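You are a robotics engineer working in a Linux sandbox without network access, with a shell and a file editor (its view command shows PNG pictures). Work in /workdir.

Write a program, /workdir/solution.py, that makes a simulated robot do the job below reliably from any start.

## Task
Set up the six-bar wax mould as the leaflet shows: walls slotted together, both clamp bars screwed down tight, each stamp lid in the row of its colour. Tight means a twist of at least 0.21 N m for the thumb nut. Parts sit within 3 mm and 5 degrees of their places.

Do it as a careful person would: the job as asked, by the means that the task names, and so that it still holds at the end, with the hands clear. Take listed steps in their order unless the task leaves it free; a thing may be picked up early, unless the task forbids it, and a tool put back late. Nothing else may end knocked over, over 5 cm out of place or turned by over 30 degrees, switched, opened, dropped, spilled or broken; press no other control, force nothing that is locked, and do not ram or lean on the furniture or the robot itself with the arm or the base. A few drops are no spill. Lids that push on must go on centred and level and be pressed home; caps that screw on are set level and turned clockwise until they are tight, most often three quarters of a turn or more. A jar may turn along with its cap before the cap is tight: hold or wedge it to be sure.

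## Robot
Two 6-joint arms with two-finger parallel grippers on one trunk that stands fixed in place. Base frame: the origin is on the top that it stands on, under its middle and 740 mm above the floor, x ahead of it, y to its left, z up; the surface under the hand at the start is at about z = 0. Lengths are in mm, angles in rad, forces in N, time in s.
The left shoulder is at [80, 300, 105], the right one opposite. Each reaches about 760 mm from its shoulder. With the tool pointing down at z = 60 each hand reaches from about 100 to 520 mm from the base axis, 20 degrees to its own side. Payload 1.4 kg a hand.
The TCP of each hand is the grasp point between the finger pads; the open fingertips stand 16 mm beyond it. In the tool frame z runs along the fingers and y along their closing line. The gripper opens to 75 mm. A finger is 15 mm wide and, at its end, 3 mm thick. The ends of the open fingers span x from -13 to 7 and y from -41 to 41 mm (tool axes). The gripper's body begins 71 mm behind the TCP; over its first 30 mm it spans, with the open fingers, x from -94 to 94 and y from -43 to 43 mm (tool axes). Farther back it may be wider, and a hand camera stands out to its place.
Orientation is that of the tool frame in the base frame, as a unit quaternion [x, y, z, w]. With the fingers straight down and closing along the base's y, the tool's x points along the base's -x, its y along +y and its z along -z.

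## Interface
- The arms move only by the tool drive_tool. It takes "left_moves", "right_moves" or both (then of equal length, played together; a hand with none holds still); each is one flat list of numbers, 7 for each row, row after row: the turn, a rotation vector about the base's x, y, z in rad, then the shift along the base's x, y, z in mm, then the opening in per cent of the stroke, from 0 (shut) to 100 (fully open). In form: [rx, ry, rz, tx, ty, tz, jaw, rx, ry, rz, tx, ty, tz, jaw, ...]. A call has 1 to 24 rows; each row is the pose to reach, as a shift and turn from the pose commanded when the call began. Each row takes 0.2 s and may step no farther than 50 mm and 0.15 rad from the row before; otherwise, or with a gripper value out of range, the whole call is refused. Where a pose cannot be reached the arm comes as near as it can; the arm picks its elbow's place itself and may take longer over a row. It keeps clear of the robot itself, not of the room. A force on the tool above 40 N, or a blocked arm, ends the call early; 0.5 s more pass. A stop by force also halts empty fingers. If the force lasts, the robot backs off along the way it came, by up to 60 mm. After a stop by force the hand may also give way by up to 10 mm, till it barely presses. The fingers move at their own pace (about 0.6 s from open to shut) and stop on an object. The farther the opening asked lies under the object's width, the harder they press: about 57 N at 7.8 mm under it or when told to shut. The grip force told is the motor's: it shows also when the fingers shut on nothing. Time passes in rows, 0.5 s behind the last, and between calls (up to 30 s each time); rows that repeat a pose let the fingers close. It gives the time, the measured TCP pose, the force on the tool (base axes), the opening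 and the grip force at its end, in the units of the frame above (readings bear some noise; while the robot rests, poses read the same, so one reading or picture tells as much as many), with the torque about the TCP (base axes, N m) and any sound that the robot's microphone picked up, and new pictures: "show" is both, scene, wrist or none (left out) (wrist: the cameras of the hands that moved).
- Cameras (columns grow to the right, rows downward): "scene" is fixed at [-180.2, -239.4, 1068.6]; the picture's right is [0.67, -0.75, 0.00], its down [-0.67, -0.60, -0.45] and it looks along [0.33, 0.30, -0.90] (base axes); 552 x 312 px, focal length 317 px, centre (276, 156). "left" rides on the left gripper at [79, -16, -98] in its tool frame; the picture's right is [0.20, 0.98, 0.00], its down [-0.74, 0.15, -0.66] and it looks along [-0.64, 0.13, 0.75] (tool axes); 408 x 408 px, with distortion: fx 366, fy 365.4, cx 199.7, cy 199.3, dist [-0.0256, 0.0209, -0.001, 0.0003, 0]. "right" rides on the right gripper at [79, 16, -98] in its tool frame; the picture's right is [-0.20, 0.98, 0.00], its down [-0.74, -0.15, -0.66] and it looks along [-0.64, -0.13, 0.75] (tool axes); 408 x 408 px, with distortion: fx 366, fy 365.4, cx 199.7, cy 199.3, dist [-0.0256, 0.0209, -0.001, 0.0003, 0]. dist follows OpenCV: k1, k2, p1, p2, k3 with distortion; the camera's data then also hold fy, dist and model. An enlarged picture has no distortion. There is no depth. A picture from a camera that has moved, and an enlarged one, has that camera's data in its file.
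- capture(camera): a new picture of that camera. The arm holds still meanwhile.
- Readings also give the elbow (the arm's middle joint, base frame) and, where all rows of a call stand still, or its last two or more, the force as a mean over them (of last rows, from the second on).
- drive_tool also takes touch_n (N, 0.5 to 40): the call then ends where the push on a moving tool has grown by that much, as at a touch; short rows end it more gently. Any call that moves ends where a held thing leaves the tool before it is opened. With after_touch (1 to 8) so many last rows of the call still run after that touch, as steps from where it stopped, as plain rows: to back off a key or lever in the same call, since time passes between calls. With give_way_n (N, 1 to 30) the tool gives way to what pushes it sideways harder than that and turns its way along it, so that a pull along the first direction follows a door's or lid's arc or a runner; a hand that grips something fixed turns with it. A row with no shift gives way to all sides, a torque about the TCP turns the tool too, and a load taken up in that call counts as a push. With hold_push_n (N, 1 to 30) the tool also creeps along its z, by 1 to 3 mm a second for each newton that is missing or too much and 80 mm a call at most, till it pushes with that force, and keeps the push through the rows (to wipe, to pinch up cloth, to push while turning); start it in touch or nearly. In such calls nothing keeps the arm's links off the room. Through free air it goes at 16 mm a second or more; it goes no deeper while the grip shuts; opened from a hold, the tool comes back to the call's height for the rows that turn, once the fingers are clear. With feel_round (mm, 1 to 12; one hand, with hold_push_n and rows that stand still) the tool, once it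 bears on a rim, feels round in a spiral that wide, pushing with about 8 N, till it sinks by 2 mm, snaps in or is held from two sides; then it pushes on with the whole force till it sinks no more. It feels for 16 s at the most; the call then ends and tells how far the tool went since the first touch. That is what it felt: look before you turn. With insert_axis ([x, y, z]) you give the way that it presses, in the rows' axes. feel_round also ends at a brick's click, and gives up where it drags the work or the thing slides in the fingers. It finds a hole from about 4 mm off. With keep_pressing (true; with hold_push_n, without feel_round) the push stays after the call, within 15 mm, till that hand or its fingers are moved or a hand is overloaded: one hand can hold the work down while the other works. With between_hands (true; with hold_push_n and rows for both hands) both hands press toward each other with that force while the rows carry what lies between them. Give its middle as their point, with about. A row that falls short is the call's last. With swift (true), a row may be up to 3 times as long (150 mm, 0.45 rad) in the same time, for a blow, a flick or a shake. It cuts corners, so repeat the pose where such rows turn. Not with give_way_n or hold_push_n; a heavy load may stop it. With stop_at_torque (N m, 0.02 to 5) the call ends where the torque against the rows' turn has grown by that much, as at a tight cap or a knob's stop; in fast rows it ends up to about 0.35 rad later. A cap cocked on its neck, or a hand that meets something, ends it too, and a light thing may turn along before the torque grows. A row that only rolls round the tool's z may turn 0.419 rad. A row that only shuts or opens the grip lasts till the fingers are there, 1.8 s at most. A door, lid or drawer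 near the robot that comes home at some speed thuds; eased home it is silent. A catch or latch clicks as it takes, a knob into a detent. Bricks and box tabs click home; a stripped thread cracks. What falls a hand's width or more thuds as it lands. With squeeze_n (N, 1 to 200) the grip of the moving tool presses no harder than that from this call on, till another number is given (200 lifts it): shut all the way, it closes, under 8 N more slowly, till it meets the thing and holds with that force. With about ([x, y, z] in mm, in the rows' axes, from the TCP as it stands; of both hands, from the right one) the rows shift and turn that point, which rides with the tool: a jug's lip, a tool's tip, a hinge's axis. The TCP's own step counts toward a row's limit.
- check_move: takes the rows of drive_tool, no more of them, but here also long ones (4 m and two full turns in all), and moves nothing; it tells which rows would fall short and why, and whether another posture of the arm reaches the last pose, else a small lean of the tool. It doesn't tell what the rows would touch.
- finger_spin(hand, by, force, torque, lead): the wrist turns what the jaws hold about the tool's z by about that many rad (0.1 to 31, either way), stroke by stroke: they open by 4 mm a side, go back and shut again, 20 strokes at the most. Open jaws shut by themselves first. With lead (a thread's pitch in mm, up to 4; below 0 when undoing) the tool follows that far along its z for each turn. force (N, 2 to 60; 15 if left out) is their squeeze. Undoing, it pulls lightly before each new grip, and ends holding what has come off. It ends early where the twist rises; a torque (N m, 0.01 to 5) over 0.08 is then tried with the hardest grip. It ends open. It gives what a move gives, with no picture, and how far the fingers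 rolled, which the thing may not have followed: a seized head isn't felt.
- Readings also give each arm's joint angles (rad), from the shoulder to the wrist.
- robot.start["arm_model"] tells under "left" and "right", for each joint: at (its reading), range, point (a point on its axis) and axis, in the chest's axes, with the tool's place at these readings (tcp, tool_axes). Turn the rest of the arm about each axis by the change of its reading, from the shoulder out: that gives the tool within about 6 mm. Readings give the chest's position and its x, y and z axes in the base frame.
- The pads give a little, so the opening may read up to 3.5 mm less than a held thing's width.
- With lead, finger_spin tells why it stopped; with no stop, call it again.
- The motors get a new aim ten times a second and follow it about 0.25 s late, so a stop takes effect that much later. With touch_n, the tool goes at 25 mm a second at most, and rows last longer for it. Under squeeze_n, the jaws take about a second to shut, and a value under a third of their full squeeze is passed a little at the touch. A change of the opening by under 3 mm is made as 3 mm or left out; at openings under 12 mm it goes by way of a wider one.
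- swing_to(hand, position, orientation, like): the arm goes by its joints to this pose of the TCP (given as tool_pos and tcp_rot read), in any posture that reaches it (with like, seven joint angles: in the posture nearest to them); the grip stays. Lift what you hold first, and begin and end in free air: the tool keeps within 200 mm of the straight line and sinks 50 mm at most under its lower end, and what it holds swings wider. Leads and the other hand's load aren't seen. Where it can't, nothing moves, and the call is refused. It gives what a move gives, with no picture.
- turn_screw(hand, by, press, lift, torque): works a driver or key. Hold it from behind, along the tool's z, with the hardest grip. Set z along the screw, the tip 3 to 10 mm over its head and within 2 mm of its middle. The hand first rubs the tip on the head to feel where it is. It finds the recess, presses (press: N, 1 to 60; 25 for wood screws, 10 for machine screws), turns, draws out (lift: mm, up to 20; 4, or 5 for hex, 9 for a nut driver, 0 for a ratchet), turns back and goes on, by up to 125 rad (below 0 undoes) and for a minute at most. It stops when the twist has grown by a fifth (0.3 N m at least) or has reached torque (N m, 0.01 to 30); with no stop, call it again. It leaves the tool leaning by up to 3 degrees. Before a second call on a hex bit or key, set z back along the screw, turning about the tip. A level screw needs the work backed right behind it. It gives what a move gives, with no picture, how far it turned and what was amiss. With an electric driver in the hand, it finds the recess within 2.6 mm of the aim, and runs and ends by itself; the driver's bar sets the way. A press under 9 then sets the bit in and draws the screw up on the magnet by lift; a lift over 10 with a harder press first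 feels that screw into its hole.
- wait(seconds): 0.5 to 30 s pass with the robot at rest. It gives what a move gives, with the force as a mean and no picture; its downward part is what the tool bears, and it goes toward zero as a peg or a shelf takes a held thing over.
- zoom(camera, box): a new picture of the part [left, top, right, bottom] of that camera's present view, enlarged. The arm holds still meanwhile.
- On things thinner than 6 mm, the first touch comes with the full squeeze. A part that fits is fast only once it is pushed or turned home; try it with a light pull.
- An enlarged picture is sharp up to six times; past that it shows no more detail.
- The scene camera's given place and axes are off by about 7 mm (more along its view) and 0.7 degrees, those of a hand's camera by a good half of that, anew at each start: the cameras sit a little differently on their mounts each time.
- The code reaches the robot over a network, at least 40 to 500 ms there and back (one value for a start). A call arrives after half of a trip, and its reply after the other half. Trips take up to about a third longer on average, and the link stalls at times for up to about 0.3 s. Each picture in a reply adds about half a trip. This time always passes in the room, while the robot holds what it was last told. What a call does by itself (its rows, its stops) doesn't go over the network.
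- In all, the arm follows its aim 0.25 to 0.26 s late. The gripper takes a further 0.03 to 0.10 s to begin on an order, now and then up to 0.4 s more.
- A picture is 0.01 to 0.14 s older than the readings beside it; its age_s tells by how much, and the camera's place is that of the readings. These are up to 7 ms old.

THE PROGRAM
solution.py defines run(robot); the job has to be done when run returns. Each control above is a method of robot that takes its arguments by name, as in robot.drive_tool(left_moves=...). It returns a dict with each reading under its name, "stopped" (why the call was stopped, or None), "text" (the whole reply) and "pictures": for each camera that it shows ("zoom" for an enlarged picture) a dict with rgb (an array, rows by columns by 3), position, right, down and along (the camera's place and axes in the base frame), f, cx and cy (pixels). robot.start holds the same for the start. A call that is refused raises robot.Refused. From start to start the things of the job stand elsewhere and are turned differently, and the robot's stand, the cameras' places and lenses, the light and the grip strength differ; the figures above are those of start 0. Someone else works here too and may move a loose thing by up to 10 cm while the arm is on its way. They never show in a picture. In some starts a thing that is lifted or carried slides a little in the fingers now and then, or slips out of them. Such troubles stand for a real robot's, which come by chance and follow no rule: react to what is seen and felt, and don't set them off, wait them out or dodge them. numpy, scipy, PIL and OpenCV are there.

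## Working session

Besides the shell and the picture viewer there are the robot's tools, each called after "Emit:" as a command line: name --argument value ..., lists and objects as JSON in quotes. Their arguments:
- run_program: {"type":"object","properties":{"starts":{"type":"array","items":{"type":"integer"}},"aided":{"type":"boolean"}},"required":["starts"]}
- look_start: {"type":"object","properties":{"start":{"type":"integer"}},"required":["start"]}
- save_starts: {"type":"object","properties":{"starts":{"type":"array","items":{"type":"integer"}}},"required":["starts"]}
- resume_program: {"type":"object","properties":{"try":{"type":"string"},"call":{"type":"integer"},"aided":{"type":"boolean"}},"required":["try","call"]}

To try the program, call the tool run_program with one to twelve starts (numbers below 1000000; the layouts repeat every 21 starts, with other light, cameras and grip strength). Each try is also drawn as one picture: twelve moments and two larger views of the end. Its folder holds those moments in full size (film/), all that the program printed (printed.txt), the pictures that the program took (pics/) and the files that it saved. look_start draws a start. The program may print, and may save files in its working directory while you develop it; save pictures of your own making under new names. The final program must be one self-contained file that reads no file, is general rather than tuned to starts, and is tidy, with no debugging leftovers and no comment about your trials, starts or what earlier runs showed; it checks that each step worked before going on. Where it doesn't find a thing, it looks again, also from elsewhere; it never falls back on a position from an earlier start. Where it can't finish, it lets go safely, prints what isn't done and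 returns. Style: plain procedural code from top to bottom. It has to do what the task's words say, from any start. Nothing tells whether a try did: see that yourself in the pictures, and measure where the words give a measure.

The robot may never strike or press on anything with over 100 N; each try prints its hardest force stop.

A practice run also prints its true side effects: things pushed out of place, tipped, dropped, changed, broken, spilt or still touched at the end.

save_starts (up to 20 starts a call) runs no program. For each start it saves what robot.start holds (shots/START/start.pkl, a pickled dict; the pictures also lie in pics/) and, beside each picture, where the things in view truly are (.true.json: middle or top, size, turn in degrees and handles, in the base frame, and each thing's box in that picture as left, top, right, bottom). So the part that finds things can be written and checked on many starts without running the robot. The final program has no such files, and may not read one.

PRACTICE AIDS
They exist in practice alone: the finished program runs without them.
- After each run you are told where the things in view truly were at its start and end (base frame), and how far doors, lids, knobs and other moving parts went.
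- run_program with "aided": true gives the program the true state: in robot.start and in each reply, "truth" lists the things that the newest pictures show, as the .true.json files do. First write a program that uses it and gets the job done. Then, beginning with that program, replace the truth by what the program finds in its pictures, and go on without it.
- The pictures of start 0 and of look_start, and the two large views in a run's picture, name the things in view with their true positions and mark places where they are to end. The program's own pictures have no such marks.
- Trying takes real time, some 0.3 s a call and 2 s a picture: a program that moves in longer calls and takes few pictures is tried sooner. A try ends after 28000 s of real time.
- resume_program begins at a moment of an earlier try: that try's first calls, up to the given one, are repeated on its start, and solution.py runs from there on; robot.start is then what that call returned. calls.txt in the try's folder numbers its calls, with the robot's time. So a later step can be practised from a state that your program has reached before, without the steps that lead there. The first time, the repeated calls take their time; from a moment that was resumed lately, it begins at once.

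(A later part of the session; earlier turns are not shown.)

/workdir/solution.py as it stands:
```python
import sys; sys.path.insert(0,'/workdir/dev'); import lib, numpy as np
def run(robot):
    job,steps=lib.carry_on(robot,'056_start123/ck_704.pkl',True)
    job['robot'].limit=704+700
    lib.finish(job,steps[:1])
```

```bash
cd /workdir; cat src/k_pick.py src/l_place.py
```

```text
# ---------------------------------------------------------------- taking and letting go

def neighbours(job, thing, T):
    """The models of what may hide a part of this thing at T."""
    loose = [other for other in job["things"] if other is not thing and not other["set"]]
    near = [(MODELS[other["kind"]], other["T"]) for other in loose if np.linalg.norm(other["T"][:3, 3] - T[:3, 3]) < 300]
    return near + [(job["mould"], job["plate"])]


def sight_thing(job, view, thing, shift, turn):
    """Fits a thing near its known place. False if it isn't there."""
    kind, others = thing["kind"], neighbours(job, thing, thing["T"])
    if thing["level"] is None:
        doubts = doubt(thing["T"], thing["T"], [shift] * 3, [1.5, 1.5, turn * (kind != "nut")])
        found = fit([view], MODELS[kind], thing["T"], doubts, others)
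    else:
        found = fit_part([view], kind, levelled(thing["T"], thing["T"][2, 3]), shift, turn, others)
    if found["met"] < 0.55 or found["count"] < 14:
        return False
    thing["T"] = found["T"]
    return True


def sight_held(job, view):
    """Fits the held part between the pads. False if it isn't seen there."""
    arm = view["arm"]
    kind = arm["held"]["kind"]
    guess = view["tool"] @ centred(arm["grip"], kind)
    for slip in (1, 4):
        doubts = doubt(guess, view["tool"] @ pose(PAD), [slip, 0.4, slip], [0.3, 0.7 * slip, 0.3])
        doubts = np.hstack([doubts, doubt(guess, guess, [0] * 3, [0, 0, 1.5 * slip * (kind == "lid")])])
        found = fit([view], MODELS[kind], guess, doubts, [(job["mould"], job["plate"])])
        if found["met"] > 0.8:
            arm["grip"] = inverse(view["tool"]) @ found["T"]
            return True
    return False


def held_at(arm):
    return tool_of(arm) @ arm["grip"]


def above(arm, tool, most, way=UP):
    """The highest pose over this one that the arm reaches, up to `most`."""
    heights = [height for height in np.arange(most, 30, -10) if solve(arm, raised(tool, height, way))[1] > 3]
    return raised(tool, max(heights, default=30), way)


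def stand_off(job, arm, tool, way):
    """A free pose well clear of this one from which the camera shows what lies between the fingers here."""
    boxes, best = obstacles(job, arm), (-np.inf, above(arm, tool, 90, way))
    for height, back in product((90, 70, 50, 30), (0, 30, 60)):
        T = raised(tool, height, way) @ pose((0, 0, -back))
        q, spare = solve(arm, T)
        sight = carry(inverse(T @ arm["mount"]) @ tool, PAD)
        if spare > 3 and np.abs(sight[:2]).max() < 0.43 * sight[2]:
            halfway = solve(arm, nudge(T, gap(T, raised(tool, 28, way)) / 2))[0]
            room = min(room_at(arm, q, boxes, arm["jaw"]), room_at(arm, halfway, boxes, arm["jaw"]) + 10)
            merit = min(room, 30) + min(gap(tool, T)[:3] @ way, 90) / 4 - back / 10
            best = max(best, (merit, T), key=lambda option: option[0])
    return best[1]


def centred(grip, kind):
    """The pose of a part in the tool's frame once the pads have closed on it."""
    if kind in GRIP_SPOTS:
        turn = Rotation.align_vectors([(0, np.sign(grip[1, 1]), 0)], [grip[:3, 1]])[0].as_rotvec()
        grip = pose(PAD, turn) @ pose(-PAD) @ grip
    else:
        grip = pose(PAD, (np.arcsin(grip[1, 2]) * np.sign(grip[2, 2]), 0, 0)) @ pose(-PAD) @ grip
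    return pose((0, -grip[1, 3], 0)) @ grip


def close_in(job, arm, thing, grasp):
    """Lowers the open fingers round the thing, by sight. False if it isn't there or isn't reached."""
    glide(job, arm, thing["T"] @ raised(grasp, 28))
    if not sight_thing(job, look(job, arm), thing, 1.5, 0.8):
        return False
    settle(job, arm, thing["T"] @ raised(grasp, 26), within(1.5, 3, 1, 1.5))
    glide(job, arm, thing["T"] @ grasp, 8)
    if not sight_thing(job, look(job, arm), thing, 1.2, 0.6):
        return False
    settle(job, arm, thing["T"] @ grasp, within(1.2, 1.2, 0.8, 1))
    return np.linalg.norm(gap(tool_of(arm), thing["T"] @ grasp)[:3]) < 4


def take(job, arm, thing, grasp):
    """Goes to the thing and grips it. False if it isn't reached, None if it isn't as it was thought to be."""
    kind, way = thing["kind"], thing["T"][:3, 2]
    opening, outcome = opening_for(kind, np.arcsin(grasp[2, 1])), False
    set_jaw(job, arm, opening)
    if not travel(job, arm, solve(arm, stand_off(job, arm, thing["T"] @ grasp, way))[0]):
        return False
    if not sight_thing(job, look(job, arm), thing, 5, 3):
        return None
    if "fall short" in verdict(job, arm, thing["T"] @ grasp):
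        note_("BARRED")
        return False
    if close_in(job, arm, thing, grasp):
        set_jaw(job, arm, 0)
        note_("gripped", arm["opening"])
        if holds(arm, kind):
            arm["held"], arm["grip"] = thing, centred(inverse(tool_of(arm)) @ thing["T"], kind)
            return True
        outcome = False if thing["level"] is None else None
    back_off(job, arm, opening, way)
    return outcome


def pick(job, arm, thing, grasp):
    """Takes the thing and lifts it. False if it isn't reached, None if it is lost."""
    outcome = take(job, arm, thing, grasp)
    if outcome:
        glide(job, arm, above(arm, tool_of(arm), 90))
        if dropped(arm):
            back_off(job, arm, opening_for(thing["kind"]))
            return None
    return outcome


def back_off(job, arm, opening, way=UP):
    """Opens the fingers a little and rises clear."""
    if arm["held"] is not None:
        arm["held"]["T"] = held_at(arm)
    arm["held"], arm["aim"] = None, arm["q"]
    set_jaw(job, arm, opening)
    glide(job, arm, above(arm, tool_of(arm), 70, way), 12)


def bring(job, arm, T):
    """Carries the held part to over the pose T. False if there is no way, or if the part was lost on it."""
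    return not dropped(arm) and travel(job, arm, solve(arm, above(arm, T @ inverse(arm["grip"]), 70))[0])


def set_down(job, arm, spots):
    """Stands the held part on the first of the spots that it gets to, else where it was. False if it was lost."""
    thing = arm["held"]
    spot = next((spot for spot in [*spots, thing["T"]] if bring(job, arm, spot)), None)
    there = spot is not None
    if there:
        sight_held(job, look(job, arm))
        glide(job, arm, raised(spot, 8) @ inverse(arm["grip"]), 12)
        settle(job, arm, raised(spot, 8) @ inverse(arm["grip"]), within(3, 2, 0.8, 3))
        bear(job, arm, between([(held_at(arm), 0 * UP), (spot, 0 * UP), (raised(spot, -3), -2 * UP)], (6, 5)))
        relax(job, arm)
        there, thing["level"] = not dropped(arm), level_of(job, thing["kind"], spot)
    back_off(job, arm, opening_for(thing["kind"]))
    return there


def put_aside(job, arm):
    """Stands the held part on a free spot of the bench. False if it was lost."""
    thing, around = arm["held"], (clutter(job, arm), robot_boxes(job, arm))
    spots = [twin for spot in islice(free_spots(job, thing, [arm["hand"]]), 20) for twin in twins(thing["kind"], spot)]
    costs = [effort(arm, spot @ inverse(arm["grip"]), around, opening_for(thing["kind"]), 3) for spot in spots]
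    return set_down(job, arm, [spots[index] for index in np.argsort(costs)[:3] if np.isfinite(costs[index])])


def meetings(job, arm):
    """Ways to show the held flat wall to the other hand, best first: this arm's joint angles and that hand's grasp."""
    other, (kind, upright) = other_arm(job, arm), FALLEN[arm["held"]["kind"]]
    grip, boxes, options = arm["grip"] @ upright, clutter(job, arm) + TRUNK, []
    offers = [(twin @ grasp, cost) for twin in twins(kind, np.eye(4)) for grasp, cost in grasps(kind) if cost < 1.3]
    offers = [(grasp, cost) for grasp, cost in offers if abs(carry(grasp, PAD)[0] - carry(inverse(grip), PAD)[0]) > 55]
    for x, y, z, heading, tilt, roll in np.random.default_rng(0).uniform((230, -70, 150, -np.pi, -0.4, 0.6),
                                                                        (380, 70, 240, np.pi, 0.4, 1.0), (500, 6)):
        tool = pose((x, y, z)) @ attitude(heading, tilt) @ pose(turn=(-roll * np.sign(grip[1, 2]), 0, 0))
        q, spare = solve(arm, tool)
        if spare > 25 and room_at(arm, q, boxes, load=load_of(arm)) > 40:
            for grasp, cost in offers:
                (p, near), (_, far) = (solve(other, tool @ grip @ raised(grasp, height)) for height in (0, 90))
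                if min(near, far) > 15:
                    options.append((cost + 60 / min(spare, near, far, 80), q, p, grasp))
    for _, q, p, grasp in sorted(options, key=lambda option: option[0]):
        if min(room_at(other, p, boxes + arm_boxes(arm, q)[:3]), room_at(arm, q, arm_boxes(other, p)[:3])) > 40:
            yield q, grasp


def hand_over(job, arm):
    """Passes the held flat wall to the other hand, which takes it by its faces and stands it on the bench."""
    wall, other = arm["held"], other_arm(job, arm)
    lying, (kind, upright) = wall["kind"], FALLEN[wall["kind"]]
    for q, grasp in islice(meetings(job, arm), 0, 100, 25):
        if not dropped(arm) and travel(job, arm, q):
            sight_held(job, look(job, arm))
            wall.update(kind=kind, T=held_at(arm) @ upright, level=None)
            if take(job, other, wall, grasp):
                arm["held"] = None
                back_off(job, arm, opening_for(lying), held_at(arm)[:3, 2])
                park(job, arm)
                return put_aside(job, other)
            wall.update(kind=lying, T=held_at(arm))
    return put_aside(job, arm)


# ---------------------------------------------------------------- putting parts into the mould

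def line_up(job, arm, T, allowed):
    """Brings the held part to the pose T of the mould's frame, by sight. Returns the mould's pose, or None."""
    for _ in range(4):
        view = look(job, arm)
        if dropped(arm):
            return None
        sight_held(job, view)
        mould = sight_mould(job, view, [(MODELS[arm["held"]["kind"]], view["tool"] @ arm["grip"])])
        mould = job["plate"] if mould is None else mould
        target = mould @ T @ inverse(arm["grip"])
        if np.linalg.norm(gap(tool_of(arm), target)[:3]) < 9:
            settle(job, arm, target, allowed)
            return mould
        glide(job, arm, raised(target, 3), 12)
    return None


def shaken(T, force, shift, turn, count):
    """Steps that circle about T and rock about its upright."""
    return [(nudge(T, np.array([shift * np.cos(angle), shift * np.sin(angle), 0, 0, 0, turn * DEG * np.sin(1.5 * angle)])), force)
            for angle in np.arange(count) * np.pi / 3] + [(T, force)] * 2


def sunk(arm, goal):
    """How far the highest corner of the held part is over its place in the goal; infinite if it was lost."""
    points = part_points(arm["held"]["kind"])
    return np.inf if dropped(arm) else (carry(held_at(arm), points) - carry(goal, points))[:, 2].max()


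def put_long_wall(job, arm, goal):
    """Dips one corner into the groove, pushes it to the groove's side and end, and lays the wall down."""
    end = 1 if inverse(arm["grip"])[0, 3] >= 0 else -1
    side = 1 if (job["plate"] @ goal)[:3, 1] @ ((job["plate"] @ goal)[:3, 3] - foot(arm["hand"])) < 0 else -1
    corner = np.array([151 * end, 4 * side, 0])

    def dipped(short, across, height, roll, pitch):
        turn = pose(turn=(0, end * pitch * DEG, 0)) @ pose(turn=(-side * roll * DEG, 0, 0))
        return goal @ pose(corner + [-end * short, side * across, height]) @ turn @ pose(-corner)

    mould = line_up(job, arm, dipped(9, -4, 10, 7, 3), within(1, 2, 0.6, 0.5))
    if mould is None:
        return False
    along, across = ((mould @ goal)[:3, :2] * [end, side]).T
    for height in (2.5, 1, -0.5):
        steps = [(held_at(arm), 0 * UP), (mould @ dipped(9, -4, 10, 7, 3), 0 * UP),
                 (mould @ dipped(9, -4, height + 1, 7, 3), -0.6 * UP),
                 (mould @ dipped(9, 2, height, 7, 3), 0.8 * across - 0.8 * UP),
                 (mould @ dipped(9, 1, 0, 3, 3), 0.3 * across - 0.8 * UP)]
        bear(job, arm, between(steps, (5, 5, 8, 6)), corner)
        note_("corner", carry(inverse(mould @ goal) @ held_at(arm), corner) - corner)
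        if (carry(held_at(arm), corner) - carry(mould @ goal, corner))[2] < 1.8:
            break
    steps = [steps[-1], (mould @ dipped(5, 0, 0, 0, 3), -0.6 * UP), (mould @ dipped(-2, 0, 0, 0, 3), 2 * along - 0.6 * UP),
             (mould @ dipped(-1, 0, 0, 0, -0.3), 2 * along - 0.6 * UP)]
    bear(job, arm, between(steps, (3, 7, 12)), corner)
    note_("laid", gap(mould @ goal, held_at(arm))[:3], sunk(arm, mould @ goal))
    bear(job, arm, shaken(mould @ goal, -6 * UP, 1.5, 0.4, 12))
    relax(job, arm)
    note_("pressed", gap(mould @ goal, held_at(arm))[:3], sunk(arm, mould @ goal))
    return sunk(arm, mould @ goal) < 3.5


def put_short_wall(job, arm, goal):
    """Lowers the wall into the notches; where its own notches miss, it tries a little farther along them."""
    mould = line_up(job, arm, raised(goal, 33), within(0.8, 2, 0.6, 0.5))
    if mould is None:
        return False
    for shift in (0, 2.5, -2.5, 5, -5):
        seat = mould @ goal @ flat(shift, 0)
        steps = [(held_at(arm), 0 * UP), (raised(seat, 19), 0 * UP), (raised(seat, 17), 0 * UP), (raised(seat, 8), -2 * UP),
                 (seat, -5 * UP)]
        bear(job, arm, between(steps, (6, 3, 5, 4)))
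        note_("down", shift, gap(seat, held_at(arm))[:3], sunk(arm, seat))
        if not 6 < sunk(arm, seat) < np.inf:
            break
    bear(job, arm, shaken(seat, -6 * UP, 1.5, 0.6, 12))
    relax(job, arm)
    note_("pressed", gap(seat, held_at(arm))[:3], sunk(arm, seat))
    return sunk(arm, seat) < 5


def dab(job, arm, top, spot):
    """Lowers the held part at this spot beside the pose `top` till it bears on something. Returns where it got to."""
    steps = ((3, 0), (3, 0), (3, 0), (2, 0), (1, 0), (0, 0), (-1.5, 0), (-3, 0), (-4, 1), (-5, 2), (-5, 2))
    bear(job, arm, [(pose(spot + height * UP) @ top, -force * UP) for height, force in steps])
    return gap(top, held_at(arm))[:3]


def feel_in(job, arm, goal, rim, play):
    """Feels the height of the rim, then dabs the held part at the likeliest spots till it sinks below that.

    `rim` is how far over its seat the part stands when it misses by more than `play`. Returns the seat, or None.
    """
    mould = line_up(job, arm, raised(goal, rim + 3), within(0.6, 1.5, 0.6, 0.4))
    if mould is None:
        return None
    top = raised(mould @ goal, rim)
    top = raised(top, max(dab(job, arm, top, 4.5 * top[:3, 0])[2], -2.5))
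    note_("rim", top[2, 3] - (mould @ goal)[2, 3] - rim)
    spots = corners_of(np.arange(-5, 5.1, 0.4), np.arange(-5, 5.1, 0.4), (0,))
    close = np.linalg.norm(spots[:, None] - spots, axis=2) < 1.25 * play
    chance, bias = np.exp(-np.linalg.norm(spots, axis=1) / 0.9), np.zeros(3)
    for _ in range(35):
        wanted = spots[np.argmax(close @ chance)]
        landed = dab(job, arm, top, wanted - bias)
        note_("dab", wanted[:2], landed)
        if dropped(arm):
            return None
        if landed[2] < -3.3:
            return pose(landed * [0.5, 0.5, 0]) @ raised(top, -rim)
        chance = chance * (1 - 0.85 * np.exp(-0.5 * ((spots - landed)[:, :2] ** 2).sum(1) / play ** 2))
        bias += 0.4 * (landed - wanted) * [1, 1, 0]
    return None


def put_bar(job, arm, goal):
    """Finds the stud, and sways the bar outward till it is past the raised middles of the short walls."""
    seat = feel_in(job, arm, goal, STUD_TOP - BAR_SEAT, 0.8)
    if seat is None:
        return False
    outward = job["plate"][:3, 0] * np.sign(goal[0, 3])
    bear(job, arm, between([(held_at(arm), 0 * UP), (raised(seat, 10), -UP), (raised(seat, 2), -3 * UP)], (6, 6)))
    note_("low", gap(seat, held_at(arm))[:3], sunk(arm, seat))
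    for reach in (2.5, 4):
        sway = np.sin(np.outer(np.linspace(0, 2 * np.pi, 24), (3, 3, 0, 0, 0, 2))) * reach * [0.5, 1, 0, 0, 0, 0.6 * DEG]
        bear(job, arm, [(nudge(raised(seat, 2), twist), outward - 2.5 * UP) for twist in sway])
        note_("swayed", gap(seat, held_at(arm))[:3], sunk(arm, seat))
    bear(job, arm, [(raised(seat, 2), 0.7 * outward - 2 * UP)] * 5)
    relax(job, arm)
    return sunk(arm, seat) < 15


PITCH, THREAD = 1.25, 7.5


def twist_of(arm):
    """The clockwise twist on the held nut in N m, from how far the wrist's roll trails its aim."""
    lag = (arm["q"] - arm["aim"])[5] - play_of(arm, arm["q"])[5]
    return STIFFNESS[5] * lag / 1000 / -tool_of(arm)[2, 2]


def take_again(job, arm, T):
    """Finds the nut on its stud near T and grips it anew. Returns where it is, or None."""
    nut = arm["held"]
    for _ in range(3):
        nut["T"], nut["level"] = T, None
        set_jaw(job, arm, opening_for("nut"))
        if close_in(job, arm, nut, inverse(arm["grip"])):
            set_jaw(job, arm, 0)
            note_("again", arm["opening"], gap(T, nut["T"])[:3])
            if not dropped(arm):
                return nut["T"]
    return None


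def put_nut(job, arm, goal):
    """Sets the nut on the stud and turns it clockwise, stroke by stroke. True once the twist stays high."""
    seat = feel_in(job, arm, goal, STUD_TOP - NUT_SEAT, 0.8)
    if seat is None:
        return False
    bear(job, arm, shaken(raised(seat, THREAD), -2 * UP, 1, 0, 6))
    note_("on", gap(seat, held_at(arm))[:3])
    around, back = (clutter(job, arm), robot_boxes(job, arm)), inverse(arm["grip"])
    free = [np.isfinite(effort(arm, seat @ flat(0, 0, 0, -angle * DEG) @ back, around, 37, 9)) for angle in range(5, 121, 5)]
    sweep = max(5 * np.cumprod(free).sum(), 30)
    angle, turned, twist, firm = 0, 0, 0, 0
    twists = []

    def nut_at(degrees):
        return seat @ flat(0, 0, max(THREAD - PITCH * turned / 360, 0), -degrees * DEG)

    while firm < 3 and turned < 3600:
        if angle >= sweep or dropped(arm):
            relax(job, arm)
            set_jaw(job, arm, 39)
            follow(job, arm, [solve(arm, nut_at(degrees) @ back)[0] for degrees in np.linspace(angle, 0, 8)[1:]], 40)
            set_jaw(job, arm, 0)
            angle = 0
            if dropped(arm):
                seen = take_again(job, arm, nut_at(0))
                if seen is None:
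                    break
                seat = pose((seen - nut_at(0))[:3, 3]) @ seat
        step = min(8 if twist > 0.2 else 30 if turned > 1700 else 120, sweep - angle)
        angles = angle + np.linspace(0, step, 2 + int(step / 6))[1:]
        bear(job, arm, [(nut_at(degrees), -1.5 * UP * (turned < 360)) for degrees in angles])
        angle, turned, twist = angle + step, turned + step, twist_of(arm)
        firm += int(twist > 0.42 and turned > 1500) + 3 * int(twist > 0.68)
        twists.append(twist)
    note_("sweep", sweep, "turned", turned, "twists", np.max(twists[:30]), np.array(twists[-14:]))
    relax(job, arm)
    if firm < 2 or turned < 1200:
        set_jaw(job, arm, opening_for("nut"))
    return firm >= 2 and turned >= 1200


def put_lid(job, arm, goal):
    seat = feel_in(job, arm, goal, WALL_TOP - LID_SEAT, 0.8)
    if seat is None:
        return False
    bear(job, arm, shaken(seat, -3 * UP, 1, 0.5, 6))
    relax(job, arm)
    note_("pressed", gap(seat, held_at(arm))[:3], sunk(arm, seat))
    return sunk(arm, seat) < 3


PUT = {"long wall": put_long_wall, "short wall": put_short_wall, "bar": put_bar, "nut": put_nut, "lid": put_lid}
```

```bash
cd /workdir; cat src/m_main.py; cat dev/lib.py
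```

```text
# ---------------------------------------------------------------- the job

def seated(job, arm, thing, goal):
    """Looks from the side whether the part lies in its place. False if two views show it askew, None if they leave it open."""
    kind, model, misses = thing["kind"], MODELS[thing["kind"]], 0
    for distance in (240, 190, 300):
        place = job["plate"] @ goal
        view = view_of(job, arm, carry(place, (0, 0, 10)), (distance, 270, 340), yaw_of(place) + 90 * DEG)
        mould = None if view is None else sight_mould(job, view, [(model, place)])
        if mould is not None:
            seat, others = mould @ goal, [(job["mould"], mould)]
            home = fit([view], model, seat, doubt(seat, seat, [1, 0.7, 0.5], [2, 0.2, 0.4]), others)
            askew = fit([view], model, raised(seat, 3), doubt(seat, seat, [1, 0.7, 2], [2, 0.8, 0.4]), others)
            found = home if home["met"] > askew["met"] - 0.06 else askew
            miss = carry(inverse(mould) @ found["T"], part_points(kind)) - carry(goal, part_points(kind))
            note_("seen %.2f %.2f" % (home["met"], askew["met"]), found["count"], miss.mean(0), "top %.1f" % miss[:, 2].max())
            if found["met"] > 0.6 and miss[:, 2].max() < 3 and np.linalg.norm(miss.mean(0)[:2]) < 3:
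                return True
            if found["met"] > 0.6:
                thing["T"] = levelled(job["plate"] @ inverse(mould) @ found["T"], goal[2, 3] + 5)
                misses += 1
            if misses == 2:
                return False
    return None


def put_in(job, arm, end):
    """Brings the held part to its place in the mould and checks it. None if the part was lost."""
    thing, goal = arm["held"], inverse(job["plate"]) @ end
    kind = thing["kind"]
    for _ in range(3):
        if not bring(job, arm, end):
            break
        if PUT[kind](job, arm, goal):
            back_off(job, arm, WIDTHS[kind] + (12 if kind == "nut" else 8))
            thing["level"] = None
            return kind == "nut" or seated(job, arm, thing, goal) is not False
        glide(job, arm, above(arm, tool_of(arm), 60), 10)
    return False if put_aside(job, arm) else None


def choices(job, kind, colours):
    """Groups of parts that may fill a place: one that lies askew in it, else the upright ones, then each fallen one."""
    things = [thing for thing in job["things"] if (part_of(thing["kind"]), thing["colours"], thing["set"]) == (kind, colours, False)]
    askew, upright = ([thing for thing in things if thing["kind"] == kind and (thing["level"] is None) == flag] for flag in (True, False))
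    return [askew] if askew else list(filter(None, [upright] + [[thing] for thing in things if thing["kind"] in FALLEN]))


def plan(job, kind, colours, goal):
    """The next move toward filling this place. Where there is none, the parts are looked for anew."""
    for _ in range(3):
        groups = choices(job, kind, colours)
        for move in filter(None, (next_move(job, things, goal) for things in groups)):
            return move
        forget(job, sum(groups, []))
        search(job)
    return None


def make_move(job, move):
    """True if the part is in its place, False if it stands elsewhere, None if it has to be looked for."""
    arm, thing = move["arm"], move["thing"]
    thing["T"] = move["start"]
    outcome = pick(job, arm, thing, move["grasp"])
    if not outcome:
        arm["failed"] += [move["start"] @ move["grasp"]] * (outcome is False)
        return outcome
    if move["relay"]:
        return False if set_down(job, arm, [move["end"]]) else None
    if thing["kind"] in FALLEN:
        hand_over(job, arm) if part_of(thing["kind"]) in WALLS else set_down(job, arm, [move["end"]])
        return None
    if thing["kind"] == "nut" and abs(move["grasp"][2, 1]) > 0.01:
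        return False if put_aside(job, arm) else None
    return put_in(job, arm, move["end"])


def fill(job, kind, colours, goal):
    """Gets a part of this kind and colour into this place of the mould. False if that can't be done."""
    for _ in range(20):
        move = plan(job, kind, colours, goal)
        if move is None:
            return False
        note_move(job, move, goal)
        thing, outcome = move["thing"], make_move(job, move)
        note_outcome(job, move, outcome)
        if outcome is None and kind != "nut" and np.linalg.norm(gap(thing["T"], job["plate"] @ goal)[:2]) < 25:
            thing["level"] = None
            outcome = seated(job, move["arm"], thing, goal)
        if outcome:
            thing["T"], thing["set"] = job["plate"] @ goal, True
            job["mould"] = join([job["mould"], placed(MODELS[kind], goal)])
            return True
        if outcome is None:
            forget(job, [thing])
            search(job, thing["T"][:3, 3] * [1, 1, 0])
    return False


def places(job):
    """The leaflet's steps: kind, colours and pose in the plate's frame of each part."""
    across = 90 * DEG
    walls = [("long wall", flat(x, 0, GROOVE_FLOOR, across)) for x in GROOVES[::-1]]
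    walls += [("short wall", flat(0, y, PLATE_TOP)) for y in NOTCHES]
    clamps = [(kind, flat(x, 0, z, across)) for kind, z in (("bar", BAR_SEAT), ("nut", NUT_SEAT)) for x in STUDS[::-1]]
    lids = [("lid", colours, flat(x, y, LID_SEAT, across)) for x in (31.5, -31.5) for y, colours in zip(ROWS, job["rows"])]
    return [(kind, LOOKS[kind][0], goal) for kind, goal in walls + clamps] + lids


def build(job):
    """Does the leaflet's steps in their order, as far as it can."""
    for step in places(job) if survey(job) else ():
        if not fill(job, *step):
            break


def run(robot):
    job = {"robot": robot, "arms": [new_arm(robot, hand) for hand in HANDS], "mould": MODELS["plate"], "things": []}
    suppose(job, flat(300, 0))
    try:
        build(job)
    except robot.Refused as refusal:
        print("The robot refused a call:", refusal)
    for arm in job["arms"]:
        if arm["held"] is not None:
            put_aside(job, arm)
        park(job, arm)
    done = [thing["kind"] for thing in job["things"] if thing["set"]]
    left = [f"{count - done.count(kind)} x {kind}" for kind, count in STOCK.items() if done.count(kind) < count]
    print("Not in place: " + ", ".join(left) if left else "The mould is set up.")
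import sys,glob,pickle
for _f in sorted(glob.glob('/workdir/src/*.py')): exec(compile(open(_f).read(),_f,'exec'))
np.set_printoptions(precision=2,suppress=True,linewidth=170)
def wrap(angle, period=2*np.pi): return (angle+period/2)%period-period/2
def draw(view,bodies,scale=2,spacing=5,cols=((0,255,255),(255,0,255),(255,255,0),(0,255,0))):
    im=cv2.resize(view['rgb'][:,:,::-1],None,fx=scale,fy=scale,interpolation=cv2.INTER_CUBIC)
    for k,(m,T) in enumerate(bodies):
        idx,P,al=edge_points(view,m,T,[b for j,b in enumerate(bodies) if j!=k],spacing)
        for u in (project(view,P)+.5)*scale-.5:
            cv2.circle(im,(int(round(u[0]*16)),int(round(u[1]*16))),12,cols[k%len(cols)],-1,cv2.LINE_AA,4)
    return im
def sheet(ims,cols,out='/workdir/tmp/a.png',scale=1):
    if scale!=1: ims=[cv2.resize(i,None,fx=scale,fy=scale,interpolation=cv2.INTER_AREA) for i in ims]
    h=max(i.shape[0] for i in ims); w=max(i.shape[1] for i in ims); rows=(len(ims)+cols-1)//cols
    M=np.zeros((rows*h,cols*w,3),np.uint8)
    for k,i in enumerate(ims): M[k//cols*h:k//cols*h+i.shape[0],k%cols*w:k%cols*w+i.shape[1]]=i
    cv2.imwrite(out,M)
def label(im,t):
    cv2.putText(im,t,(4,16),0,0.55,(0,0,0),3); cv2.putText(im,t,(4,16),0,0.55,(255,255,255),1); return im
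def shots(run):
    log=pickle.load(open(f'/workdir/runs/{run}/log.pkl','rb')); last={}; out=[]
    for i,(n,k,o) in enumerate(log):
        last={**last,**{a:b for a,b in o.items() if a!='pictures' and b is not None}}
        for c,p in (o.get('pictures') or {}).items():
            out.append(dict(i=i,cam=k.get('camera',c),zoom=c=='zoom',pic=p,last=last))
    return out
def toolT(last,h):
    T=np.eye(4);T[:3,:3]=Rotation.from_quat(last[h+'_tcp_rot']).as_matrix();T[:3,3]=last[h+'_tool_pos'];return T
def rough_fingers(op,m=2):
    pcs=[]
    for s in (1,-1):
        h=op/2
        def ring(z,x0,x1,t): return [(x,s*y,z) for x in (x0-m,x1+m) for y in (h-m,h+t+m)]
        pcs+=[solid(ring(16+m,-5,5,3)+ring(-8,-14,7,7)),solid(ring(-8,-14,7,7)+ring(-55,-70,10,28))]
    pcs.append(block((-94,14),(-48,48),(-110,-58)))
    return join(pcs)
def measure(items,build,P0,free,names,iters=4,others=lambda i:[],fixed_sigma=(3,1),damp=1e-2,pose_prior=1e-3):
    """items: list of [view, T]; refine geometry params jointly (Schur complement)."""
    P=np.array(P0,float)
    for it in range(iters):
        M=build(P); dM=[]
        for k in free:
            Q=P.copy(); Q[k]+=1e-4; N=build(Q)
            if len(N['points'])!=len(M['points']): Q[k]-=2e-4; N=build(Q); dM.append((M['points']-N['points'])/1e-4)
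            else: dM.append((N['points']-M['points'])/1e-4)
        dM=np.stack(dM,-1); H=np.eye(len(free))*damp; g=np.zeros(len(free)); mets=[]
        for i,item in enumerate(items):
            vs,T=item
            r=fit(vs,M,T,doubt(T,T,[fixed_sigma[0]/3]*3,[fixed_sigma[1]/3]*3),others(i)); item[1]=T=r['T']; mets.append(r['met'])
            A=[];b=[];w=[]
            for v in vs:
                mv,pl,st,idx=edge_search(v,M,T,others(i),6,4)
                sh=st*np.exp(-.5*(pl/(2.5 if it<iters-2 else 1.2))**2); sh/=sh.sum(1,keepdims=True)+.08
                A.append(np.hstack([mv,np.einsum('ni,nik->nk',mv[:,:3]@T[:3,:3],dM[idx])])); b.append((sh*pl).sum(1)); w.append(sh.sum(1))
            A=np.vstack(A);b=np.concatenate(b);w=np.concatenate(w)
            h=(A.T*w)@A; q=A.T@b; S=np.linalg.solve(h[:6,:6]+np.eye(6)*pose_prior,h[:6,6:])
            H+=h[6:,6:]-h[6:,:6]@S; g+=q[6:]-S.T@q[:6]
        P[free]+=np.linalg.solve(H,g)
        print('%.3f'%np.mean(mets),' '.join('%s=%.2f'%(names[k],P[k]) for k in free))
    return P
def survey_views(s,run='013'):
    out=pickle.load(open(f'/workdir/runs/{run}_start{s}/views.pkl','rb')); V=[]
    for o in out:
        rgb=o['rgb']; tone=cv2.GaussianBlur(rgb.astype(np.float32),(0,0),0.6)
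        V.append(dict(o,tone=tone,size=np.array([408,408]),blind=[(hand_screen(75),o['tool'])]))
    return V
KIND={'long mould wall':'long wall','short mould wall':'short wall','clamp bar':'bar','thumb nut':'nut','stamp lid':'lid'}
def true_things(V):
    T={}
    for v in V:
        for t in v['truth']: T[(t['name'],tuple(t['centre']))]=t
    S=V[0]['plate']@inverse(flat(*V[0]['true_plate']))
    return [dict(kind=KIND[t['name']],T=S@flat(*t['centre'][:2],t['foot_top_z'][0],t['yaw']*DEG)) for t in T.values()]
def new_job(robot):
    job={'robot':robot,'arms':[new_arm(robot,h) for h in HANDS],'mould':MODELS['plate'],'things':[]}
    suppose(job,flat(300,0)); return job
def save(job,name=None):
    j={k:v for k,v in job.items() if k!='robot'}
    pickle.dump(j,open(name or 'ck_%d.pkl'%job['robot'].n,'wb'))
def load(path,robot):
    job=pickle.load(open(path,'rb')); job['robot']=robot
    for a in job['arms']: a.setdefault('failed',[])
    return job
def truth_report(job,truth):
    out=[]
    for t in truth:
        k=KIND.get(t['name'])
        if not k: continue
        c=[np.linalg.norm(x['T'][:2,3]-t['centre'][:2]) for x in job['things'] if x['kind']==k]
        out.append(min(c) if c else 999)
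    return np.round(out)
def retone(v):
    v['tone']=cv2.GaussianBlur(v['rgb'].astype(np.float32),(0,0),0.6); return v
def lastck(run):
    import re
    return max(glob.glob(f'/workdir/runs/{run}/ck_*.pkl'),key=lambda f:int(re.findall(r'ck_(\d+)',f)[0]))
import os
_fit=fit; DEV={'robot':None,'k':0,'on':False}
def fit(views,model,guess,doubts,others=()):
    r=_fit(views,model,guess,doubts,others)
    if DEV['on']:
        os.makedirs('fits',exist_ok=True); DEV['k']+=1
        name=next((k for k,m in MODELS.items() if m is model),'mould'); g=gap(guess,r['T'])
        im=draw(views[0],[(model,r['T'])]+[(dict(m,points=m['points'][:0],along=m['along'][:0],round=m['round'][:0],faces=m['faces'][:0]),T) for m,T in others],scale=1.5,spacing=7)
        t='%d %s met %.2f n %d off %.1f x %.2f'%(DEV['robot'].n,name,r['met'],r['count'],r['off'],r['across'])
        cv2.imwrite('fits/%04d_%03d_%s.jpg'%(DEV['robot'].n,DEV['k'],name.replace(' ','')),label(im,t))
        open('fits.txt','a').write('%s %s %s\n'%(t,g[:3],g[3:]/DEG))
        pickle.dump(dict(view={k:v for k,v in views[0].items() if k not in ('tone','arm','colours','open')},model=name if name!='mould' else model,guess=guess,doubts=doubts,others=others,r=r),open('fits/%04d_%03d.pkl'%(DEV['robot'].n,DEV['k']),'wb')) if DEV.get('pk') else 0
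    return r
def watch(robot,pk=False): DEV.update(robot=robot,on=True,pk=pk)
def peek(job,arm,target,dist=260,slope=45,boxes=((0,0,408,408),(140,110,270,240)),name='peek',bearing=None,extra=()):
    """debug: look at target with this arm without parking the other"""
    o=other_arm(job,arm); bends,tool=body_of(o,o['q'])
    B=[BENCH]+TRUNK+boxes_of(job['things']+job['fixtures'])+[rod(a,b,45) for a,b in zip(bends,bends[1:])]+[box(tool,(-94,112),(-85,85),(-170,16))]
    best=None
    for d,sl,be,ro in product((dist,dist+60,dist+120),(slope,slope+10,slope+25),range(0,360,15),range(-120,121,30)):
        cam=pose(target)@attitude(be*DEG,(90-sl)*DEG)@pose(turn=(0,0,(90+ro)*DEG))@pose((0,0,-d),(-0.15,0,0))
        q,sp=solve(arm,cam@inverse(arm['mount']))
        c=(d-dist)/60+(sl-slope)/10+(0 if bearing is None else abs(wrap((be-bearing)*DEG))*3)+abs(ro)/200
        if sp>0 and (best is None or c<best[0]) and room_at(arm,q,B)>25: best=c,q
    swing(job,arm,best[1]); v=look(job,arm); u=project(v,np.array([target]))[0]
    ims=[v['rgb'][:,:,::-1]]
    for half in extra or (110,45):
        b=[int(x) for x in np.r_[np.clip(u-half,0,408-2*half),np.clip(u-half,0,408-2*half)+2*half]]
        ims.append(job['robot'].zoom(camera=arm['hand'],box=b)['pictures']['zoom']['rgb'][:,:,::-1])
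    sheet([cv2.resize(np.ascontiguousarray(i),(540,540)) for i in ims],3,out=name+'.png'); return v
def resync(job,start):
    note(job,start)
    for a in job['arms']: a['aim']=a['q']

import time as _time
LOG=[]
def note_(*a):
    t=' '.join(('%.1f'%x if isinstance(x,float) else str(x)) for x in a)
    open('log.txt','a').write('%d   %s\n'%(DEV['robot'].n,t))
def note_sighting(kind,found,suit):
    if DEV['on'] and (kind in FALLEN or DEV.get('sight')): note_('sighting',kind,found['T'][:3,3].round(),'yaw %.0f met %.2f suit %.2f loose %.1f'%(yaw_of(found['T'])/DEG,found['met'],suit,found['loose']))
def note_views(job,views):
    job['_views']=len(views); pickle.dump([{k:x for k,x in v.items() if k not in('tone','colours','open')} for v in views],open('views.pkl','wb'))
    note_('survey views',len(views),'lacking',lacking(job),job['rows'])
def note_move(job,m,goal):
    save(job)
    note_('MOVE',m['thing']['kind'],m['start'][:2,3].round(),'->',goal[:2,3],'relay %s'%m['end'][:2,3] if m['relay'] else '','cost %.1f'%m['cost'],m['arm']['hand'],'spot %.0f tilt %.0f bank %.0f head %.0f'%(m['grasp'][0,3],np.arcsin(-m['grasp'][2,0])/DEG,np.arcsin(m['grasp'][2,1])/DEG,(yaw_of(m['start']@m['grasp'])/DEG+180)%360),'t %.0f'%(_time.time()-DEV.setdefault('t0',_time.time())))
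def note_outcome(job,m,o):
    k=m['thing']['kind']; tr=[(x['centre'],x['yaw'],x['tilt']) for x in job['robot'].seen if KIND.get(x['name'])==part_of(k) and np.linalg.norm(np.array(x['centre'][:2])-m['end'][:2,3])<30]
    note_('OUTCOME',o,tr)
    if not o and not (m['relay'] and o is False): print(job['robot'].n,k,'outcome',o,tr)
def carry_on(robot,ck,pk=False):
    """continue a job from a checkpoint"""
    from rec import Rec
    import re
    robot=Rec(robot); robot.n=int(re.findall(r'ck_(\d+)',ck)[0]); job=load('/workdir/runs/'+ck,robot); watch(robot,pk)
    if not any(f['kind']=='rack' for f in job['fixtures']): job['fixtures'].insert(1,{'kind':'rack','T':job['plate']})
    job.pop('views',None)
    steps=[s for s in places(job) if not any(t['set'] and t['kind']==s[0] and np.linalg.norm(t['T'][:3,3]-(job['plate']@s[2])[:3,3])<12 for t in job['things'])]
    return job,steps
def finish(job,steps):
    while steps and fill(job,*steps[0]): steps.pop(0)
    for a in job['arms']: park(job,a)
    print('left',[s[0] for s in steps]); save(job)
_run=run
def whole(robot):
    from rec import Rec,Enough
    robot=Rec(robot); watch(robot)
    try: _run(robot)
    except Enough: print('CALL LIMIT')
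```

```bash
cd /workdir; cp -r src src_057; python3 dev/build.py tmp/built.py; awk 'length>120 && !/^ *note_/ {print FILENAME":"FNR": "length}' src/*.py | tr '\n' ' '; which pyflakes pycodestyle flake8 black 2>/dev/null; cat dev/ed.py
```

```text
unused: [] twice: []
2019 lines; longest 138
src/b_fit.py:176: 126 src/c_models.py:88: 122 src/c_models.py:119: 126 src/c_models.py:138: 129 src/d_kin.py:48: 130 src/e_room.py:14: 121 src/e_room.py:55: 126 src/e_room.py:128: 124 src/f_move.py:59: 126 src/f_move.py:64: 121 src/f_move.py:83: 127 src/f_move.py:111: 124 src/f_move.py:205: 122 src/f_move.py:216: 122 src/g_sight.py:10: 123 src/g_sight.py:36: 124 src/g_sight.py:61: 121 src/g_sight.py:73: 125 src/g_sight.py:83: 121 src/h_spot.py:6: 122 src/h_spot.py:7: 123 src/h_spot.py:10: 125 src/h_spot.py:11: 126 src/h_spot.py:26: 122 src/h_spot.py:48: 124 src/h_spot.py:52: 130 src/h_spot.py:68: 123 src/i_survey.py:6: 125 src/i_survey.py:176: 126 src/i_survey.py:177: 129 src/j_plan.py:19: 121 src/j_plan.py:71: 121 src/j_plan.py:108: 125 src/j_plan.py:122: 128 src/j_plan.py:178: 123 src/k_pick.py:8: 121 src/l_place.py:24: 130 src/l_place.py:57: 123 src/l_place.py:74: 124 src/l_place.py:129: 121 src/l_place.py:168: 125 src/m_main.py:6: 127 src/m_main.py:46: 133 src/m_main.py:47: 138 src/m_main.py:48: 121 src/m_main.py:108: 123 def sub(f,a,b,n=1):
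    f='/workdir/src/'+f; s=open(f).read(); assert s.count(a)>=1,(f,a); assert n==0 or s.count(a)==1,('many',f,a); open(f,'w').write(s.replace(a,b))
```

```bash
cd /workdir; ls runs/056_start112 | head -30 | tr '\n' ' '; ls runs | tail -16 | tr '\n' ' '; du -sh runs; df -h . | tail -1
```

```text
053_start115 054_start115 055_start115 056_start117 056_start118 056_start119 056_start120 056_start121 056_start122 056_start123 056_start124 056_start125 056_start127 056_start128 056_start132 057_start123 14G	runs
/dev/vda        252G   16G   66G  19% /ls: cannot access 'runs/056_start112': No such file or directory
```

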